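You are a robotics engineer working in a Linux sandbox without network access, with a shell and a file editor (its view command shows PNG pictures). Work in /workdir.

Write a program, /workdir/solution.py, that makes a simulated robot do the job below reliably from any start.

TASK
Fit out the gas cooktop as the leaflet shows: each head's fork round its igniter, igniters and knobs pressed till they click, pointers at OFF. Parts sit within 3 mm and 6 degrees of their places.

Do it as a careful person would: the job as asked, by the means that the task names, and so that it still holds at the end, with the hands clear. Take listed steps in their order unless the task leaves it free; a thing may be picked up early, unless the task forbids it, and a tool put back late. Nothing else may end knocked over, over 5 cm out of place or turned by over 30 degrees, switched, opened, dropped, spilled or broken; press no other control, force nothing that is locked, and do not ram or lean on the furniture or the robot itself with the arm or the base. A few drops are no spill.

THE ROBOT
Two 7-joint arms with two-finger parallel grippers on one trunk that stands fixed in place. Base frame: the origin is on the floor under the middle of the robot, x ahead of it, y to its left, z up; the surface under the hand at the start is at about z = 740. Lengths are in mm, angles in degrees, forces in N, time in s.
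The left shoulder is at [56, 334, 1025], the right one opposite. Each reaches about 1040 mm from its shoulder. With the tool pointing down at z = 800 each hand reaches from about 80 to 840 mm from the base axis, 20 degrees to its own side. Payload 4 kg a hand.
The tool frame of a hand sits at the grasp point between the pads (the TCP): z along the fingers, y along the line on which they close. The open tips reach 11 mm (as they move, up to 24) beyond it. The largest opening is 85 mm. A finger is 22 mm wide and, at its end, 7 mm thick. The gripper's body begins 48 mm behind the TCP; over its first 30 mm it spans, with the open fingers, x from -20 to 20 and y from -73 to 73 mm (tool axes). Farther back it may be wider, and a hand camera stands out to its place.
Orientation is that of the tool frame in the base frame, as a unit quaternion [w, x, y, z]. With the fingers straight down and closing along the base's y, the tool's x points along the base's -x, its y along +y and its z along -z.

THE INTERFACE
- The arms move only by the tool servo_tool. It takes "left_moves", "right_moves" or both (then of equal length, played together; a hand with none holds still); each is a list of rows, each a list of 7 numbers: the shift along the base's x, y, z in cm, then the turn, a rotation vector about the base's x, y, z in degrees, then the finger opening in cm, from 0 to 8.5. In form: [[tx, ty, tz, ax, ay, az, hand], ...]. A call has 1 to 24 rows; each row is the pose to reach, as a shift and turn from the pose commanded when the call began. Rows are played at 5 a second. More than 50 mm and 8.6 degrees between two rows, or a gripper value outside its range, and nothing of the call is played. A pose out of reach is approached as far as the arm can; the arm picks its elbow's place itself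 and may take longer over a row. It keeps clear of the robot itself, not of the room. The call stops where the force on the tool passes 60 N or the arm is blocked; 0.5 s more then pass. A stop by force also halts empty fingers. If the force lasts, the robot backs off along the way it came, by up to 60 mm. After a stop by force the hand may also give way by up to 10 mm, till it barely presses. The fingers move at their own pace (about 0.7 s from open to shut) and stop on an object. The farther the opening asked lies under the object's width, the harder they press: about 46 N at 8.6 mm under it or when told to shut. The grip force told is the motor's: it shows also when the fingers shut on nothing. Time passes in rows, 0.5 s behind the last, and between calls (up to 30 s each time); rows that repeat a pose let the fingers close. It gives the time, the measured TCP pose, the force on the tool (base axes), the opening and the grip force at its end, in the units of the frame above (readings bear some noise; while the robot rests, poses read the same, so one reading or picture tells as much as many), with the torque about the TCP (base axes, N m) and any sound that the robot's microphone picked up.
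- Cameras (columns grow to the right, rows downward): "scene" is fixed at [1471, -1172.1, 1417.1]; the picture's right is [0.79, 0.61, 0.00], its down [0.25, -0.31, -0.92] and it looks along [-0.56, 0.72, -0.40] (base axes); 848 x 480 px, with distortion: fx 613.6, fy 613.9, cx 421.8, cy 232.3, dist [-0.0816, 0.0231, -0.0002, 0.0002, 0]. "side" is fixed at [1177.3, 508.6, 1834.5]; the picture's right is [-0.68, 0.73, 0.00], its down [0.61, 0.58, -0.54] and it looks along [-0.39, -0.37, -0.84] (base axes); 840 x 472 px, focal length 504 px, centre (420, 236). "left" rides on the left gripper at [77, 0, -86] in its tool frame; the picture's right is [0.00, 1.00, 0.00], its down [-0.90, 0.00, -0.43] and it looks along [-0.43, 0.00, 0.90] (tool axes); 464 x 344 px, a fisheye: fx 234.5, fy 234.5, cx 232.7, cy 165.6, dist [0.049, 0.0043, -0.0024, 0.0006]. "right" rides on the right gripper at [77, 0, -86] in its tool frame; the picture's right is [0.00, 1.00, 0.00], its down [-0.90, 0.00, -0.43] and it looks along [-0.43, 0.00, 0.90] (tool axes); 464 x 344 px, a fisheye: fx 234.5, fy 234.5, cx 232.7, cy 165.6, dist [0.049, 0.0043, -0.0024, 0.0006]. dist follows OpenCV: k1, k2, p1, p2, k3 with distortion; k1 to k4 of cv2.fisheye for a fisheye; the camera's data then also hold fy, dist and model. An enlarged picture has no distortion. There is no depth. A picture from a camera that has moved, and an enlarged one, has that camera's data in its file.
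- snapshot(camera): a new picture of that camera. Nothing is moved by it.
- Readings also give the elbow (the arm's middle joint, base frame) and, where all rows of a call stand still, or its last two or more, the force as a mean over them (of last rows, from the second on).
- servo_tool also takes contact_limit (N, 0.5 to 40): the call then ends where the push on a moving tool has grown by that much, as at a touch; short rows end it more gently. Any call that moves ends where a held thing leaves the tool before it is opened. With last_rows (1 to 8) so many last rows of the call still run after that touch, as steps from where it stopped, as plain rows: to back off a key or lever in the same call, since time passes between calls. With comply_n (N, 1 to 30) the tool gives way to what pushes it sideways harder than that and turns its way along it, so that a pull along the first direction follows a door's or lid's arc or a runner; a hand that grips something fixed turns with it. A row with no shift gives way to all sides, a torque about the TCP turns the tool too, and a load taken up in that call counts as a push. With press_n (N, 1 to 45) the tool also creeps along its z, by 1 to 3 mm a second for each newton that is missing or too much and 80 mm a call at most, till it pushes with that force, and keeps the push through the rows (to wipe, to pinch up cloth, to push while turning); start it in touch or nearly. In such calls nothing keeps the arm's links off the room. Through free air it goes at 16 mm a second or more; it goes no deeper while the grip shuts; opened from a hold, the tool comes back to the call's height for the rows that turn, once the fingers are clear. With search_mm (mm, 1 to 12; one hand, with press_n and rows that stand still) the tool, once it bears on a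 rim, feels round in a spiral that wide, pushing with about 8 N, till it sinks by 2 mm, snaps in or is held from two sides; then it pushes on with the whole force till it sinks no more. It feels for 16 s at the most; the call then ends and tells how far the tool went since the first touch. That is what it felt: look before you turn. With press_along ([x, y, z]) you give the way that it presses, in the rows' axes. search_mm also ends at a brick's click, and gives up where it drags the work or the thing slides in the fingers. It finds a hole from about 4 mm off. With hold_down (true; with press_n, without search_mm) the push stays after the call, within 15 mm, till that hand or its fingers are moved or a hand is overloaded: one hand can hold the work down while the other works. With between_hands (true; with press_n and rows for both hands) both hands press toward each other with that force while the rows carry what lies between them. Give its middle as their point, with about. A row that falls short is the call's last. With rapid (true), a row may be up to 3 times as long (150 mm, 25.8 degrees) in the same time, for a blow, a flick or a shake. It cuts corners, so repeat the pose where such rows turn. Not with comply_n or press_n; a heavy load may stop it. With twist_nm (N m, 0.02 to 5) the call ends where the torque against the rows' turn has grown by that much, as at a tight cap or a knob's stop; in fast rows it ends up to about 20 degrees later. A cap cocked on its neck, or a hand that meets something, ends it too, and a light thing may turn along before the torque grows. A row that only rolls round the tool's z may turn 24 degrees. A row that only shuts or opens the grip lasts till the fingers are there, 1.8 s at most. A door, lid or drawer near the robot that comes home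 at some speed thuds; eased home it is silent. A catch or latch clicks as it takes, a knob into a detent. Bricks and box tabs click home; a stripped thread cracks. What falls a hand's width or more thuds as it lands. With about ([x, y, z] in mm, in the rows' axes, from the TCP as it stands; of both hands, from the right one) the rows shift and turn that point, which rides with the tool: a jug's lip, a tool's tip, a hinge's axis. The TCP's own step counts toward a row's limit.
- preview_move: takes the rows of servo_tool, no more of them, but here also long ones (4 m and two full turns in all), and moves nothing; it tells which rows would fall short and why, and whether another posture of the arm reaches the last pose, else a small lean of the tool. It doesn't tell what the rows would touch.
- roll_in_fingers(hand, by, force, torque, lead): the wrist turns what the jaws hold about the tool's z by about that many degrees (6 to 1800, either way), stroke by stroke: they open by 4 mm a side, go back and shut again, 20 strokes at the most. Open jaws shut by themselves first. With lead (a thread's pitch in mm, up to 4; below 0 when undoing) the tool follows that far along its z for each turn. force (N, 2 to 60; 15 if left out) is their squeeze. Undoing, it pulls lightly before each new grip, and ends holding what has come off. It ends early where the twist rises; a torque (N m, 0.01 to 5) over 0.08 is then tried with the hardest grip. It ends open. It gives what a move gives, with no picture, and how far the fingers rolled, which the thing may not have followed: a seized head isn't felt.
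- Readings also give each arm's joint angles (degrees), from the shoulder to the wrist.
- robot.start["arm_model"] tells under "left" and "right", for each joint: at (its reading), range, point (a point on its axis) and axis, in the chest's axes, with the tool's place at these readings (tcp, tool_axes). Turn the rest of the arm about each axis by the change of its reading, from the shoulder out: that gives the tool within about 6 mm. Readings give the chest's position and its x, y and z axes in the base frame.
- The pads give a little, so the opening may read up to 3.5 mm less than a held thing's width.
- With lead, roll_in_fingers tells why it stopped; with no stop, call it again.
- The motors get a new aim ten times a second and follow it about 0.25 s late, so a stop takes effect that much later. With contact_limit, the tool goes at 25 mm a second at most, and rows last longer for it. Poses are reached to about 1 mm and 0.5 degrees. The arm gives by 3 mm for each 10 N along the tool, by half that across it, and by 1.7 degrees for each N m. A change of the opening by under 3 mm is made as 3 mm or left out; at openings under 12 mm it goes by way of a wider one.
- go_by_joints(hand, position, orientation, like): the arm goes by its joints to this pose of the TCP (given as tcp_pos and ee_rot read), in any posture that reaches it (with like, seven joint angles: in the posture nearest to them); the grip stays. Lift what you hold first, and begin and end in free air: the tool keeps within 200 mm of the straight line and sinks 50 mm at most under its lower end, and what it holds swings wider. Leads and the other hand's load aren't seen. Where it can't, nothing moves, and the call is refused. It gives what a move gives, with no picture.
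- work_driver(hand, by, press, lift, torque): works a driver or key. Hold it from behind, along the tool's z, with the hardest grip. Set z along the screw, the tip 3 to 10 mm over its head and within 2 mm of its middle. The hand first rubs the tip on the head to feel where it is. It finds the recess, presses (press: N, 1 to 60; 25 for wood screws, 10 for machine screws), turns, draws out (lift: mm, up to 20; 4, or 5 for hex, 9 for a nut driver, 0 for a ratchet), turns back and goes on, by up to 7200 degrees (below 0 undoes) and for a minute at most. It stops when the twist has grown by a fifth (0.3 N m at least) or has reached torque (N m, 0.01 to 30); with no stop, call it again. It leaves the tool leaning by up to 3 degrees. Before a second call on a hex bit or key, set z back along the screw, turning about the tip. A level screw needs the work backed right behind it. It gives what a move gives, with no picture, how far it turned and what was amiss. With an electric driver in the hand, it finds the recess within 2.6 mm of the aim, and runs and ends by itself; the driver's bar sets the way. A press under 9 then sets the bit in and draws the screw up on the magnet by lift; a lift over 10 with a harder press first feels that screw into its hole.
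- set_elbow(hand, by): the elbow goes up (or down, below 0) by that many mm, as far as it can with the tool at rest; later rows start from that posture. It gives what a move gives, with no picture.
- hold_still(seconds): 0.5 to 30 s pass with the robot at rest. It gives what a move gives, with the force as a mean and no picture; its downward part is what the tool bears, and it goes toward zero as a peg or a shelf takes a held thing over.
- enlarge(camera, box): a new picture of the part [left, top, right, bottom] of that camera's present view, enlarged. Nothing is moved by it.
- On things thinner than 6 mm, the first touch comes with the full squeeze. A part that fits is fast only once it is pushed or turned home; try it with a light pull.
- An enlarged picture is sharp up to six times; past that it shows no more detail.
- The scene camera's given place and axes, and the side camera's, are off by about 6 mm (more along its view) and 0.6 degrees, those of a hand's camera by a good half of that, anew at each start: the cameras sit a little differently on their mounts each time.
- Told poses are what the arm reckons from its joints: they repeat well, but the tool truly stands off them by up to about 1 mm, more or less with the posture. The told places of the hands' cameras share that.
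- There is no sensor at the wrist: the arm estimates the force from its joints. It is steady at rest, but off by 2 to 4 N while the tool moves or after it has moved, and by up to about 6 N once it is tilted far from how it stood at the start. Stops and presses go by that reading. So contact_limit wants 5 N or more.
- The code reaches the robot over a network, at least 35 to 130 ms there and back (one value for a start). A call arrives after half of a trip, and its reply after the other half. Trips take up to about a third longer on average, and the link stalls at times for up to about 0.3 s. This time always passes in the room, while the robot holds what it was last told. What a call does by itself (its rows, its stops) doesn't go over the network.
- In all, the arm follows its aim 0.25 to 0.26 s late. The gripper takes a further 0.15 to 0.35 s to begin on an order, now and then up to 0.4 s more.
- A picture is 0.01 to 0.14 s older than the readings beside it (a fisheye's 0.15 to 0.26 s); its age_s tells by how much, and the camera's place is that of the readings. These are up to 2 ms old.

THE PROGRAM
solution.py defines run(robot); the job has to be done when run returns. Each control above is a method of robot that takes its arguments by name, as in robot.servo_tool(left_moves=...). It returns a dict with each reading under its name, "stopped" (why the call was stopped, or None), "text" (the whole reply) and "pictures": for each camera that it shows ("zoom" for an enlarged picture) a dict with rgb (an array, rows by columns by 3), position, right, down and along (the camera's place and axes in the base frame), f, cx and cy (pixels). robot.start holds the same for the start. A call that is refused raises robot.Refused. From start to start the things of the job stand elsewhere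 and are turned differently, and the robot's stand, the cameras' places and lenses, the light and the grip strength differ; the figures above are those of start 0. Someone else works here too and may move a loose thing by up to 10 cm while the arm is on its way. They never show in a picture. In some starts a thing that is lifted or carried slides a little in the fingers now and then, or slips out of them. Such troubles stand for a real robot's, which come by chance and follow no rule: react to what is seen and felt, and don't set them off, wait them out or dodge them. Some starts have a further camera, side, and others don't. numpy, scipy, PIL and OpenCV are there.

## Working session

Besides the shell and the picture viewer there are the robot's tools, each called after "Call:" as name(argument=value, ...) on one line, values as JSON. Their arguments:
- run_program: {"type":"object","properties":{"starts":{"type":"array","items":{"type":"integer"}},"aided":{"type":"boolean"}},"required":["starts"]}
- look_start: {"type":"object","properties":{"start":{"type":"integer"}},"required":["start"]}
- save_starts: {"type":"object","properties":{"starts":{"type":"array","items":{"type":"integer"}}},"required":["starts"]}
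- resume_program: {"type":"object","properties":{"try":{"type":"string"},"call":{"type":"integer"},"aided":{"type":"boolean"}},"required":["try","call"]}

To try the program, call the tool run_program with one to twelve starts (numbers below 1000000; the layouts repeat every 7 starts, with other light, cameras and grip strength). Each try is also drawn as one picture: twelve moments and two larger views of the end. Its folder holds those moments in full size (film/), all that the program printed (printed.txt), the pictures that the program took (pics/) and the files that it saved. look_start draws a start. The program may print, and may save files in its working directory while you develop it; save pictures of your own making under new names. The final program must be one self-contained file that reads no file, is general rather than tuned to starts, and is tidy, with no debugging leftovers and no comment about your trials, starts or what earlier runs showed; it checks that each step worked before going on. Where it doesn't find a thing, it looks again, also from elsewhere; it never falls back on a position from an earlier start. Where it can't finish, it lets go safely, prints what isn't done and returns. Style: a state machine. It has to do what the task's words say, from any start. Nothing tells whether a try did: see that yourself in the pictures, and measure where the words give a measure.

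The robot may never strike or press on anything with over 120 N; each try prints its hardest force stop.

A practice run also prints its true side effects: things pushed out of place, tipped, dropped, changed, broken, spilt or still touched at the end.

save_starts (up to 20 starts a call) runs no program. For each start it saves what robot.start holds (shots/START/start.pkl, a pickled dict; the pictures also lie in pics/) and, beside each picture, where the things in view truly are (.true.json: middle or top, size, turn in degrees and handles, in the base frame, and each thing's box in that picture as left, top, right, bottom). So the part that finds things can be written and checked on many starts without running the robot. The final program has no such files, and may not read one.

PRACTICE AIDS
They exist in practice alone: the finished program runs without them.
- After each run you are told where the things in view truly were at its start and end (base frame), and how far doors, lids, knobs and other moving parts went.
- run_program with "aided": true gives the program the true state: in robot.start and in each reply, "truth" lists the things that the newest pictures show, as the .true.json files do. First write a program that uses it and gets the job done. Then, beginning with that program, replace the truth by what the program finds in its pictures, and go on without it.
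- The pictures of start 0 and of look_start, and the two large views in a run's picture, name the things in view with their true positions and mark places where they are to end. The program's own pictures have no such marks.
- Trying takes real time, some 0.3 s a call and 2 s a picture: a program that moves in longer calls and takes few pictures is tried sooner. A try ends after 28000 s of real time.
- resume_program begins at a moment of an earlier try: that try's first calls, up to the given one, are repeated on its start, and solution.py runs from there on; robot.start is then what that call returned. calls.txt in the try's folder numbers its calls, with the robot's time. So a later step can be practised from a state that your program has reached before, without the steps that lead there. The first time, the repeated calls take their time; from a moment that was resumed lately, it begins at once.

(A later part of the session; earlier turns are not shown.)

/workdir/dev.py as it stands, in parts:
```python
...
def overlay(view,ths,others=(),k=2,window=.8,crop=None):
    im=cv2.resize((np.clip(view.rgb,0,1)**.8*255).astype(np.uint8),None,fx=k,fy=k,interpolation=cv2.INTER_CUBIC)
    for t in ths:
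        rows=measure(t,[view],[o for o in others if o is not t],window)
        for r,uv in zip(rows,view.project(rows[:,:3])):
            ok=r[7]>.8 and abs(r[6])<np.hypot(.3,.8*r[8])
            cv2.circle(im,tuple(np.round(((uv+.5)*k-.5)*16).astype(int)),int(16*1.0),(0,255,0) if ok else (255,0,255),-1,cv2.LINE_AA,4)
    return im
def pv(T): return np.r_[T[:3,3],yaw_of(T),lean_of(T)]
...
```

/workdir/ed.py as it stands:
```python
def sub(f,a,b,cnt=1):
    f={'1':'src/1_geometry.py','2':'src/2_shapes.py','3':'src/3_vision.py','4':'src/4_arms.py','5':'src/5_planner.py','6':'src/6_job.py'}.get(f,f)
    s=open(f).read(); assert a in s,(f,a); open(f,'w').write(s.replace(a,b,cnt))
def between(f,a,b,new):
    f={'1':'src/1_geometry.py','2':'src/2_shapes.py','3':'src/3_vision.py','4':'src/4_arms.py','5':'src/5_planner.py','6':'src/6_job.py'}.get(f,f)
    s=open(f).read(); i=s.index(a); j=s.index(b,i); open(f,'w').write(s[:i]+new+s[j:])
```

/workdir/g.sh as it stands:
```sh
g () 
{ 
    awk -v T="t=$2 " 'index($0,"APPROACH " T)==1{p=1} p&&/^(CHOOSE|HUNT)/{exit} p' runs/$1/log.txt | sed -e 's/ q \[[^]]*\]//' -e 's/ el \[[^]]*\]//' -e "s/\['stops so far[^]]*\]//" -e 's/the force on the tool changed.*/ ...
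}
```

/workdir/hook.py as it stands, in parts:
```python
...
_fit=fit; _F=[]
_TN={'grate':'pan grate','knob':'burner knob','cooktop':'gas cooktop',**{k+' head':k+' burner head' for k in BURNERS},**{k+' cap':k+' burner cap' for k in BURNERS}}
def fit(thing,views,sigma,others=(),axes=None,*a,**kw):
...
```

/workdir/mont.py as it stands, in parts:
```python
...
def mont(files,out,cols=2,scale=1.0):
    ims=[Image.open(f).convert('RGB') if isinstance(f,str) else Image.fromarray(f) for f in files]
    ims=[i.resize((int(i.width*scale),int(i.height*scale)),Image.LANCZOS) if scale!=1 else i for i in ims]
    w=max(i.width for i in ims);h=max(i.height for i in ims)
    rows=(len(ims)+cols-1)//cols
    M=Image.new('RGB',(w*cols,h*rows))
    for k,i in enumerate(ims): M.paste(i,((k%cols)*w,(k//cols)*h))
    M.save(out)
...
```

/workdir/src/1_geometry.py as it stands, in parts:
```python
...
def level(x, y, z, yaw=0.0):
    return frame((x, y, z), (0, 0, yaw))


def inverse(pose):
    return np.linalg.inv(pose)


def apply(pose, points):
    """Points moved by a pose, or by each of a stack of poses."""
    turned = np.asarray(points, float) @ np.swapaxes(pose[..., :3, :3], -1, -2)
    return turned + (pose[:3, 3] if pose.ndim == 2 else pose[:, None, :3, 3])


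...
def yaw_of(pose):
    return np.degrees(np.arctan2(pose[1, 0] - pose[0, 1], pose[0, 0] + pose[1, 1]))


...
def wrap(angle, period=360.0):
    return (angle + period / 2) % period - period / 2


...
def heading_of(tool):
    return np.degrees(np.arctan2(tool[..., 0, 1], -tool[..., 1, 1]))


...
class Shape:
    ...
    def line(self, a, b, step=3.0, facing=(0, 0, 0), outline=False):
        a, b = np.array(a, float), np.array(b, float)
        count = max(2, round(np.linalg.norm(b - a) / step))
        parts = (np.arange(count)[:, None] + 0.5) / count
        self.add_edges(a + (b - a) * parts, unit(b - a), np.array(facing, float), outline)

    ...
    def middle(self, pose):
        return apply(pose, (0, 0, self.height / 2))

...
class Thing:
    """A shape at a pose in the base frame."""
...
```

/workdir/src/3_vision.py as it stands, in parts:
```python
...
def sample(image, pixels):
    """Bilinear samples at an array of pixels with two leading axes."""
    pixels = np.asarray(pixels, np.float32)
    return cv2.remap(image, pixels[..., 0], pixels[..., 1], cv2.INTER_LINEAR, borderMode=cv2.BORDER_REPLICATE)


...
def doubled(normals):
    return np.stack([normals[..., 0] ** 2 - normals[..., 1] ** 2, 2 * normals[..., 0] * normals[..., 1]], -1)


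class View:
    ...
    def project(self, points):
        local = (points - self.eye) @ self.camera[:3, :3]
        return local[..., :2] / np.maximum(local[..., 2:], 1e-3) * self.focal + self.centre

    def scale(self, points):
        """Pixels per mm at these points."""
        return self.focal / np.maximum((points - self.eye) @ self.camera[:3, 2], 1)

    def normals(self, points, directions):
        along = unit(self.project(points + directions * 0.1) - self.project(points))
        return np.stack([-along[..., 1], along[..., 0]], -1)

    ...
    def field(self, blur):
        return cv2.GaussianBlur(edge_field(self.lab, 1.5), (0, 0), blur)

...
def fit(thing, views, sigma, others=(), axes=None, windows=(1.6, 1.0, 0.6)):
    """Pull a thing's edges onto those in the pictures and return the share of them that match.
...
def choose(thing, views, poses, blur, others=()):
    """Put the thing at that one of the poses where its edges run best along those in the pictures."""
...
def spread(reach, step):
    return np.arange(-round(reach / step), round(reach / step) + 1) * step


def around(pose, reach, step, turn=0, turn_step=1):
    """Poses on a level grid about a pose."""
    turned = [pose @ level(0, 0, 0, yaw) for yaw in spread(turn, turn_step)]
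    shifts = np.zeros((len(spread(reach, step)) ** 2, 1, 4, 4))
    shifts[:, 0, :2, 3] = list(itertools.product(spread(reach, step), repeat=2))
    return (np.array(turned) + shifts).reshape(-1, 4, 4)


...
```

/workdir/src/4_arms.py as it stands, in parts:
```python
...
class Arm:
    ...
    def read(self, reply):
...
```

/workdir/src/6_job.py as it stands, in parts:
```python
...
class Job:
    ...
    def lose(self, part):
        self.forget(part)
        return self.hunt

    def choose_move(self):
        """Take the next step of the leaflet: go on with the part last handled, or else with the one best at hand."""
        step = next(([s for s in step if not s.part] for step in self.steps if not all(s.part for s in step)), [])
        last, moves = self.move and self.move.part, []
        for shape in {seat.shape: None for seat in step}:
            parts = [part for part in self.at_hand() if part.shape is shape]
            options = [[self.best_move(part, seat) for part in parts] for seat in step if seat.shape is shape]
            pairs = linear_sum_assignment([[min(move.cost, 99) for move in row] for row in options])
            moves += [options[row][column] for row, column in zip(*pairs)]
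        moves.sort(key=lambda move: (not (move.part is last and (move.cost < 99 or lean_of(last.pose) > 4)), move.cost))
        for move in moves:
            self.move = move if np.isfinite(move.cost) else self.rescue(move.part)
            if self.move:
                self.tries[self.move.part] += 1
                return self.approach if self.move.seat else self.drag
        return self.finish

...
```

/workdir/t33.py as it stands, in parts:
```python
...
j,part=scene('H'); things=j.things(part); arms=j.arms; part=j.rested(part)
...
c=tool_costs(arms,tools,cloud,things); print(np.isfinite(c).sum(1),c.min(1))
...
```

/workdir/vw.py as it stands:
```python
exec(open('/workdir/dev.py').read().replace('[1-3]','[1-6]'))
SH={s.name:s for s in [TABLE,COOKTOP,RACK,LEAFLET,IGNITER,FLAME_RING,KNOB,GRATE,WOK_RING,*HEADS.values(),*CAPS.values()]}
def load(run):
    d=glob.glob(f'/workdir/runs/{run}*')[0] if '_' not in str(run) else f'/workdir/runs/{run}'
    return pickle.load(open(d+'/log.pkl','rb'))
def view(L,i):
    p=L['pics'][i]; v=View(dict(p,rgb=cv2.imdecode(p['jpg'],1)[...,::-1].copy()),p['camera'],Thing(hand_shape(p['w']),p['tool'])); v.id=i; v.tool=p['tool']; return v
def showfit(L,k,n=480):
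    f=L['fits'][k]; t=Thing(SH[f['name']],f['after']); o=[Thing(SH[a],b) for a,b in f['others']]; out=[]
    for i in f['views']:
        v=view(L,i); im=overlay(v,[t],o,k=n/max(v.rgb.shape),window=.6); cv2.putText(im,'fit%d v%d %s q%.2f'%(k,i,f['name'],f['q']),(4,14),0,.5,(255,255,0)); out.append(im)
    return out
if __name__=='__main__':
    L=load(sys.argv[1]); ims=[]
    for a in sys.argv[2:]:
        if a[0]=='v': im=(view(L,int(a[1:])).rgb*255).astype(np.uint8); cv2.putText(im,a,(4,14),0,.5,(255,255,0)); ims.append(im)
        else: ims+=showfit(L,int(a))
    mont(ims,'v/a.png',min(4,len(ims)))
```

```bash
cd /workdir && python3 vw.py 021_start52 149 150 148; python3 - <<'E'
import re,glob,collections,numpy as np
Q=collections.defaultdict(list)
for f in glob.glob('/workdir/runs/021_*/log.txt')+glob.glob('/workdir/runs/019_*/log.txt')+glob.glob('/workdir/runs/015_*/log.txt'):
    st=''
    for l in open(f):
        if l[0].isupper() and 't=' in l: st=l.split()[0]; rel='relay' in l if st=='APPROACH' else globals().get('rel')
        m=re.match(r'\s+fit\d+ ([a-z ]+) v\[.*?\] q([\d.]+)',l)
        if m and st in('CHECK','APPROACH','ALIGN') and not rel: Q[st,m[1].split()[-1]].append(float(m[2]))
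for k in sorted(Q): print(k,len(Q[k]),np.sort(Q[k])[:7],np.median(Q[k]))
E
```

```text
('ALIGN', 'cap') 60 [0.71 0.72 0.74 0.76 0.77 0.78 0.78] 0.845
('ALIGN', 'grate') 60 [0.47 0.58 0.75 0.79 0.81 0.82 0.83] 0.9
('ALIGN', 'head') 61 [0.56 0.66 0.68 0.68 0.68 0.69 0.71] 0.83
('ALIGN', 'igniter') 55 [0.91 0.93 0.93 0.93 0.93 0.93 0.93] 0.97
('ALIGN', 'knob') 58 [0.94 0.94 0.95 0.95 0.95 0.96 0.96] 0.98
('ALIGN', 'ring') 38 [0.8  0.82 0.83 0.84 0.84 0.84 0.84] 0.9
('APPROACH', 'cap') 74 [0.47 0.71 0.74 0.75 0.77 0.78 0.78] 0.85
('APPROACH', 'grate') 79 [0.79 0.87 0.87 0.88 0.88 0.89 0.89] 0.93
('APPROACH', 'head') 77 [0.05 0.6  0.84 0.85 0.86 0.88 0.88] 0.97
('APPROACH', 'igniter') 79 [0.68 0.71 0.72 0.74 0.76 0.77 0.78] 0.89
('APPROACH', 'knob') 73 [0.02 0.87 0.91 0.91 0.92 0.93 0.93] 0.99
('APPROACH', 'ring') 55 [0.77 0.77 0.83 0.85 0.86 0.86 0.86] 0.91
('CHECK', 'cap') 58 [0.46 0.61 0.61 0.63 0.65 0.65 0.66] 0.755
('CHECK', 'grate') 60 [0.88 0.9  0.9  0.9  0.9  0.9  0.9 ] 0.95
('CHECK', 'head') 58 [0.66 0.74 0.75 0.75 0.76 0.79 0.79] 0.86
('CHECK', 'igniter') 55 [0.68 0.68 0.74 0.75 0.78 0.8  0.8 ] 0.88
('CHECK', 'knob') 99 [0.94 0.94 0.94 0.94 0.95 0.96 0.96] 1.0
('CHECK', 'ring') 38 [0.81 0.82 0.82 0.84 0.84 0.85 0.85] 0.895
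```

View /workdir/v/a.png

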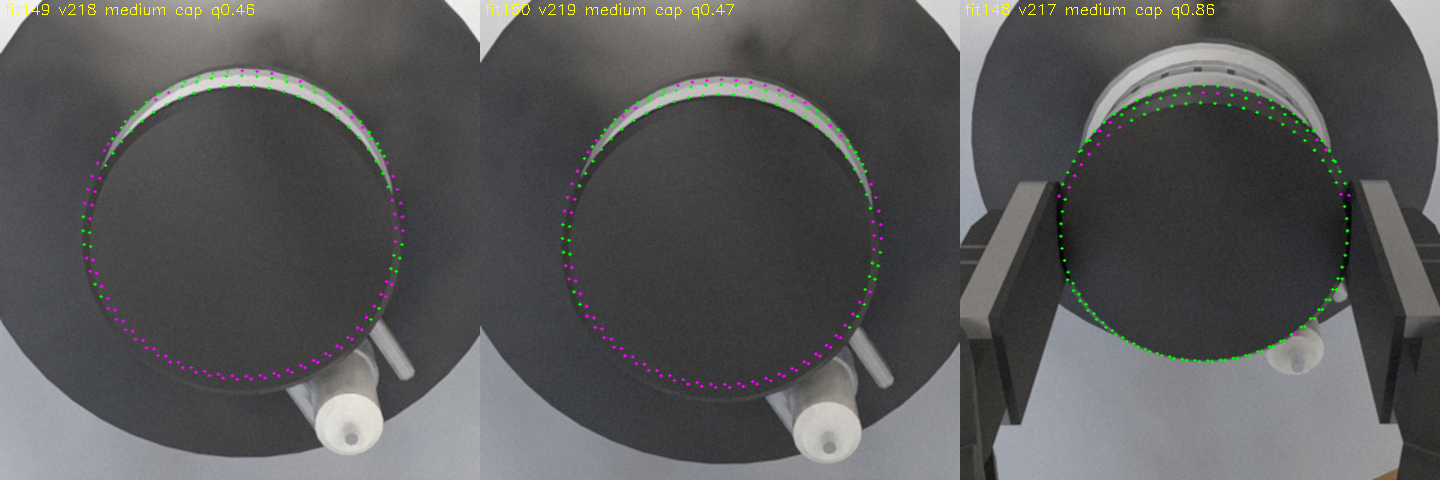

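```bash
cd /workdir && cat > /tmp/e.py <<'E'
from ed import *
between('6',"        choose(part, views, [*around(part.pose, 2, 0.5)","        off = inverse(place)",'''        trials = [Thing(part.shape, part.pose), part]
        choose(part, views, [*around(part.pose, 2, 0.5), *around(place, 2, 0.5)], 0.3, others)
        qualities = [fit(trial, views, (1, 1, 1, 1.5, 1.5, 2), others, windows=(0.9, 0.6)) for trial in trials]
        part.pose = trials[np.argmax(qualities)].pose
        if max(qualities) < 0.4:
            return self.lose(part)
''')
E
python3 /tmp/e.py; python3 - <<'E'
import pickle
for s in (49,50,51,52,55):
    L=pickle.load(open(f'runs/021_start{s}/log.pkl','rb')); last=None; out=[]
    for p in L['pics']:
        for t in p['truth'] or []:
            if t['name']=='medium burner head' and t['centre'][2]>790:
                k=(t['yaw'],t['tilt'])
                if k!=last: out.append((p['state'],p['call'],t['centre'][2],*k)); last=k
    print(s,out[-5:])
E
. ./g.sh; T=$(grep "^APPROACH.*medium head /" runs/021_start51/log.txt | tail -1 | sed 's/.*t=\([0-9]*\) real.*/\1/'); W=150 g 021_start51 $T 14
```

```text
49 [('carry', 160, 857.0, 88.0, 0), ('align', 166, 832.0, 88.0, 2), ('check', 170, 801.0, 91.0, 1)]
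50 [('carry', 145, 857.0, 90.0, 0), ('align', 151, 831.0, 89.0, 0), ('check', 155, 801.0, 93.0, 1)]
51 [('hunt', 174, 792.0, 92.0, 0), ('grasp', 197, 811.0, 92.0, 1), ('carry', 199, 859.0, 94.0, 0), ('align', 205, 833.0, 89.0, 1), ('check', 209, 801.0, 94.0, 1)]
52 [('carry', 443, 857.0, 85.0, 0), ('align', 449, 832.0, 89.0, 0), ('check', 453, 801.0, 89.0, 1)]
55 [('carry', 177, 857.0, 94.0, 0), ('align', 183, 832.0, 98.0, 0), ('check', 187, 801.0, 97.0, 1)]
ALIGN t=304 real=332
 #202 306.5 r n6 [553.3 93.3 875.5] h35 t11 err [-1.7 0.5 -0.7] 0.3 F [0.2, -0.5, -0.8] w 51.6 49.3 
 #203 308.1 r n5 [555.2 92.6 856.8] h35 t10 err [ 0.2 -0.2 -0.2] 0.3 F [0.6, 0.3, 0.3] w 51.6 49.6 
 #204 309.4 r n4 [554.6 93. 849.5] h35 t11 err [-0.4 0.2 0.5] 0.5 F [1.3, -1.0, -0.6] w 51.6 49.1 
 fit102 medium head v[97] q0.77 [556.8 93.3 826.2 85.1 1.2] | vs truth [ 0.5 0.1 -0.7] yaw -3.9 tilt 1
 held True [-0.71 0.87 0.24 0.95 1.38 -4.81]
SEAT_PART t=309 real=337
 #206 313.1 r n15 {'contact_limit': 8} [554.1 93.6 817.5] h40 t12 err [-0.6 1.3 2. ] 0.2 F [1.4, 0.7, 4.8] w 51.6 49.1 
RELEASE t=313 real=340
 #207 314.6 r n1 [554. 93.5 817.3] h40 t12 err [-0.1 -0.1 -0.2] 0.0 F [1.2, 0.1, 0.7] w 61.5 0.0 
 #208 316.8 r n8 [553.6 93. 885.2] h40 t12 err [-0.4 -0.5 -2.1] 0.5 F [0.6, -1.2, -0.5] w 61.5 0.1 
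CHECK t=317 real=342
 fit103 medium head v[98] q0.83 [555.9 93.8 794.2 89.4 1.2] | vs truth [ 0.6 -0.1 -0.6] yaw -4.6 tilt 1
 RESULT medium head OK [ 0.4 -0.2 0.8 -1. 0. ]
```

```bash
cd /workdir && python3 - <<'E'
import sys; sys.argv=['x']
exec(open('vw.py').read().split("if __name__")[0])
L=load('021_start51'); ims=[]
for k in (99,102,103):
    f=L['fits'][k]; v=view(L,f['views'][0]); t=Thing(SH[f['name']],f['after']); print(f['name'],f['state'],pv(t.pose))
    im=overlay(v,[t],[Thing(SH[a],b) for a,b in f['others']],k=2.5,window=.6); c=(v.project(apply(t.pose,[[0,30,3]]))[0]*2.5).astype(int)
    ims.append(np.pad(im,((240,240),(240,240),(0,0)))[c[1]+20:c[1]+460,c[0]:c[0]+480])
mont(ims,'v/a.png',3)
E
python3 - <<'E'
import re,glob,collections,numpy as np
Q=collections.defaultdict(list)
for f in glob.glob('/workdir/runs/021_*/log.txt')+glob.glob('/workdir/runs/019_*/log.txt'):
    for l in open(f):
        if l[0].isupper() and 't=' in l: st=l.split()[0]
        m=re.match(r'\s+fit\d+ (\w+) head v\[\d+\] q([\d.]+).*yaw (\S+) tilt [01]$',l)
        if m and st in('CHECK','APPROACH','ALIGN','GRASP','CARRY') and float(m[2])>.5: Q[m[1],st].append(float(m[3]))
for k in sorted(Q): print(k,np.sort(Q[k]).round().astype(int).tolist())
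E
```

```text
medium head grasp [548.73   2.91 804.96  87.95   0.66]
medium head align [556.81  93.32 826.16  85.06   1.22]
medium head check [555.95  93.75 794.2   89.38   1.25]
('large', 'ALIGN') [-3, -3, -2, -1, -1, -1, 0, 0, 0, 0, 0, 0, 0, 1, 2]
('large', 'APPROACH') [0, 0, 0, 0, 0, 0, 0, 0, 0, 0, 0, 0, 0, 0, 0, 0, 0, 1]
('large', 'CARRY') [-4, -4, -3, -3, -2, -2, 0, 0, 0, 0, 1, 1, 1]
('large', 'CHECK') [-4, -4, -2, -1, -1, -1, -1, -1, 0, 0, 1, 1, 1, 1]
('large', 'GRASP') [-1, -1, 0, 0, 0, 0, 0, 0, 0, 0, 0, 0, 0, 0, 1, 2]
('medium', 'ALIGN') [-4, -4, -4, -4, -4, -4, -3, -3, -1, 0, 4, 4]
('medium', 'APPROACH') [-1, -1, -1, 0, 0, 0, 0, 0, 0, 0, 0, 0, 0, 0, 0, 1, 1]
('medium', 'CARRY') [-4, -4, -3, -1, -1, -1, -1, 0, 0, 1, 1, 1, 1, 2]
('medium', 'CHECK') [-5, -5, -4, -4, -4, -3, -3, -2, -1, -1, 0, 1, 4, 5]
('medium', 'GRASP') [-4, 0, 0, 0, 0, 0, 0, 0, 0, 0, 0, 0, 0, 0, 0, 1, 1]
('small', 'ALIGN') [0, 0, 0, 0, 0, 0, 0, 0, 0, 0, 0, 0, 0, 0, 0, 1]
('small', 'APPROACH') [-2, 0, 0, 0, 0, 0, 0, 0, 0, 0, 0, 0, 0, 0, 0, 0, 0, 0, 0, 0, 0]
('small', 'CARRY') [-4, 0, 0, 0, 0, 0, 0, 0, 0, 0, 0, 0, 0, 0, 9]
('small', 'CHECK') [-1, 0, 0, 0, 0, 0, 0, 0, 0, 0, 1, 1, 1, 1, 1, 1]
('small', 'GRASP') [-1, 0, 0, 0, 0, 0, 0, 0, 0, 0, 0, 0, 0, 0, 0, 0, 0, 0, 0, 1]
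```

View /workdir/v/a.png

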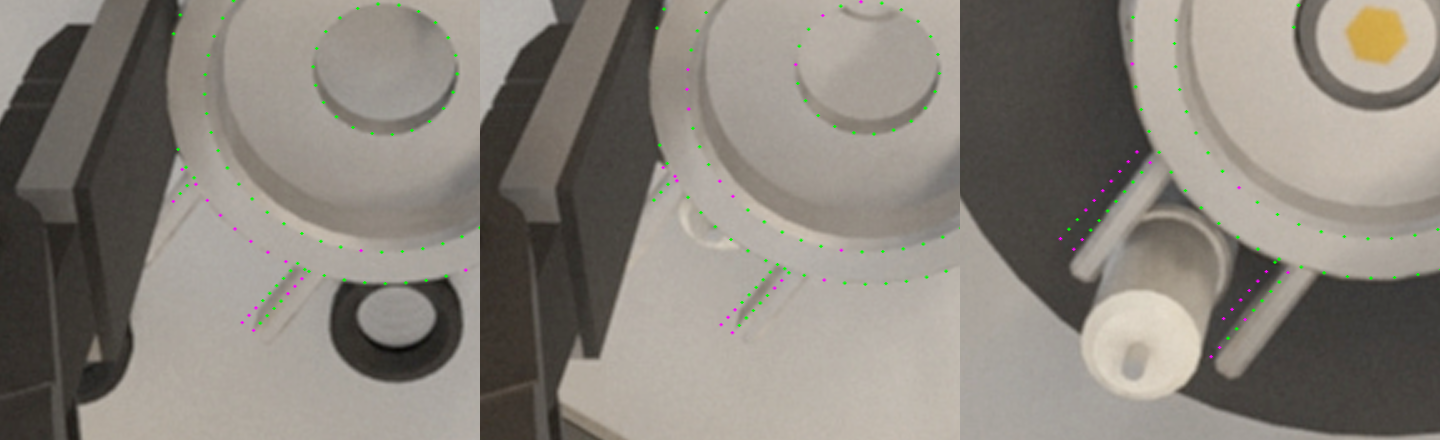

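```bash
cd /workdir && cat > t44.py <<'E'
import sys; sys.argv=['x']
exec(open('vw.py').read().split("if __name__")[0])
import collections
out=collections.defaultdict(list)
for d in sorted(glob.glob('runs/019_*')+glob.glob('runs/021_*')+glob.glob('runs/01[0-4]_*')):
    try: L=pickle.load(open(d+'/log.pkl','rb'))
    except Exception: continue
    ref=None
    for f in L.get('fits',[]):
        if f['state'] not in('approach','grasp','carry','align') or len(f['views'])!=1 or f['name']=='cooktop': continue
        p=L['pics'][f['views'][0]]; nm={'knob':'burner knob','grate':'pan grate'}.get(f['name'],f['name'].replace(' head',' burner head').replace(' cap',' burner cap'))
        T=[t for t in p.get('truth') or [] if t['name']==nm and np.linalg.norm(np.array(t['centre'])-SH[f['name']].middle(f['after']))<14]
        if not T or T[0]['tilt']>20 or (f['state']!='approach' and p['w']>SH[f['name']].width+4): ref=None; continue
        rel=wrap(T[0]['yaw']-heading_of(p['tool']))
        if f['state']=='approach': ref=rel
        elif ref is not None and f['state']=='align': out[f['name'].split()[-1]].append(round(wrap(rel-ref)))
for k,v in out.items(): print(k,sorted(collections.Counter(v).items()))
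E
python3 t44.py
```

```text
igniter [(-9, 1), (-3, 2), (-2, 1), (-1, 2), (0, 18), (1, 13), (2, 3), (6, 1)]
head [(-8, 1), (-5, 1), (-4, 2), (-3, 2), (-2, 1), (-1, 15), (0, 21), (1, 13), (2, 3), (3, 1), (4, 1), (5, 2)]
ring [(-1, 7), (0, 12), (1, 9), (2, 2)]
cap [(-1, 2), (0, 31), (1, 11), (3, 1), (4, 1)]
knob [(-2, 2), (-1, 5), (0, 24), (1, 9)]
grate [(-1, 7), (0, 39), (1, 5)]
```

```bash
cd /workdir && cat > t45.py <<'E'
import sys; sys.argv=['x']
exec(open('vw.py').read().split("if __name__")[0])
C=[]
for d in sorted(glob.glob('runs/019_*')+glob.glob('runs/021_*')):
    L=pickle.load(open(d+'/log.pkl','rb'))
    for f in L['fits']:
        if 'head' not in f['name'] or len(f['views'])!=1 or f['state'] not in('approach','grasp','carry','align','check') or f['q']<.5: continue
        p=L['pics'][f['views'][0]]; T=[t for t in p['truth'] or [] if t['name']==f['name'].replace(' head',' burner head')]
        if T and T[0]['tilt']<4: C.append(dict(f,pic=dict(p,truth=None),yaw=T[0]['yaw']))
pickle.dump(C,open('/tmp/heads.pkl','wb')); print(len(C))
ims=[]
for st in ('approach','align','check'):
    row=[c for c in C if c['state']==st][::5][:8]
    for c in row:
        v=view(dict(pics=[c['pic']]),0); r=SH[c['name']].width/2; P=c['after']@level(0,0,0,wrap(c['yaw']-yaw_of(c['after'])))
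        g=np.dstack(np.meshgrid(np.arange(-16,16,.2),np.arange(r+19,r-3,-.2),[4.5])); im=(sample(v.rgb,v.project(apply(P,g.reshape(-1,3)).reshape(g.shape)))*255).astype(np.uint8).copy()
        for x in (-10.9,-9,9,10.9): cv2.line(im,(int((x+16)*5),0),(int((x+16)*5),12),(255,0,255))
        e=apply(inverse(P),v.eye); cv2.putText(im,'%+.2f'%(e[0]/e[2]),(55,105),0,.4,(255,255,0)); ims.append(im)
mont(ims,'v/a.png',8)
E
python3 t45.py
```

```text
244
```

View /workdir/v/a.png

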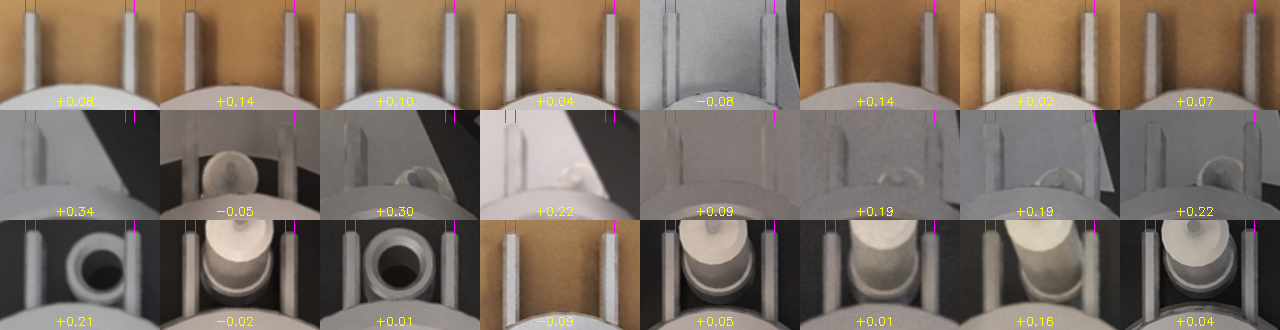

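```bash
cd /workdir && cat > t46.py <<'E'
import sys; sys.argv=['x']
exec(open('vw.py').read().split("if __name__")[0])
import collections
C=[c for c in pickle.load(open('/tmp/heads.pkl','rb')) if c['state'] in('grasp','carry','align') and c['axes'] is not None]
def scores(thing,view,poses,blur):
    edges=view.edges(thing); points=apply(poses,edges[:,:3]); normals=view.normals(points,edges[:,3:6]@np.swapaxes(poses[:,:3,:3],1,2))
    return (sample(view.field(round(max(blur*np.median(view.scale(points[0])),.5),1)),view.project(points))*doubled(normals)).sum((1,2))
R=collections.defaultdict(list); Y=spread(12,1)
for c in C:
    v=view(dict(pics=[c['pic']]),0); P=c['after']@level(0,0,0,wrap(c['yaw']-yaw_of(c['after'])))
    for d in (0,-5,4):
        for blur in (.3,.6):
            t=Thing(SH[c['name']],P@level(0,0,0,d)); poses=around(t.pose,0,1,12,1); s=scores(t,v,poses,blur)
            for pen in (0,.02,.04,.07):
                t.pose=poses[np.argmax(s*(1-pen*np.minimum(np.abs(Y)/2,1)))]; fit(t,[v],(1,.4,1.5,1,2,2),axes=c['axes'],windows=(.9,.6))
                R[c['state']=='grasp',blur,pen,d!=0].append(abs(wrap(yaw_of(t.pose)-c['yaw']))>2.2)
for g in (True,False):
    for blur in (.3,.6): print('grasp' if g else 'later',blur,' | '.join('%.2f: %.2f %.2f'%(p,np.mean(R[g,blur,p,False]),np.mean(R[g,blur,p,True])) for p in (0,.02,.04,.07)))
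E
python3 t46.py
```

```text
grasp 0.3 0.00: 0.02 0.03 | 0.02: 0.02 0.04 | 0.04: 0.02 0.06 | 0.07: 0.00 0.13
grasp 0.6 0.00: 0.04 0.02 | 0.02: 0.02 0.02 | 0.04: 0.02 0.06 | 0.07: 0.00 0.17
later 0.3 0.00: 0.24 0.21 | 0.02: 0.14 0.26 | 0.04: 0.05 0.33 | 0.07: 0.01 0.48
later 0.6 0.00: 0.23 0.21 | 0.02: 0.14 0.25 | 0.04: 0.05 0.34 | 0.07: 0.00 0.49
```

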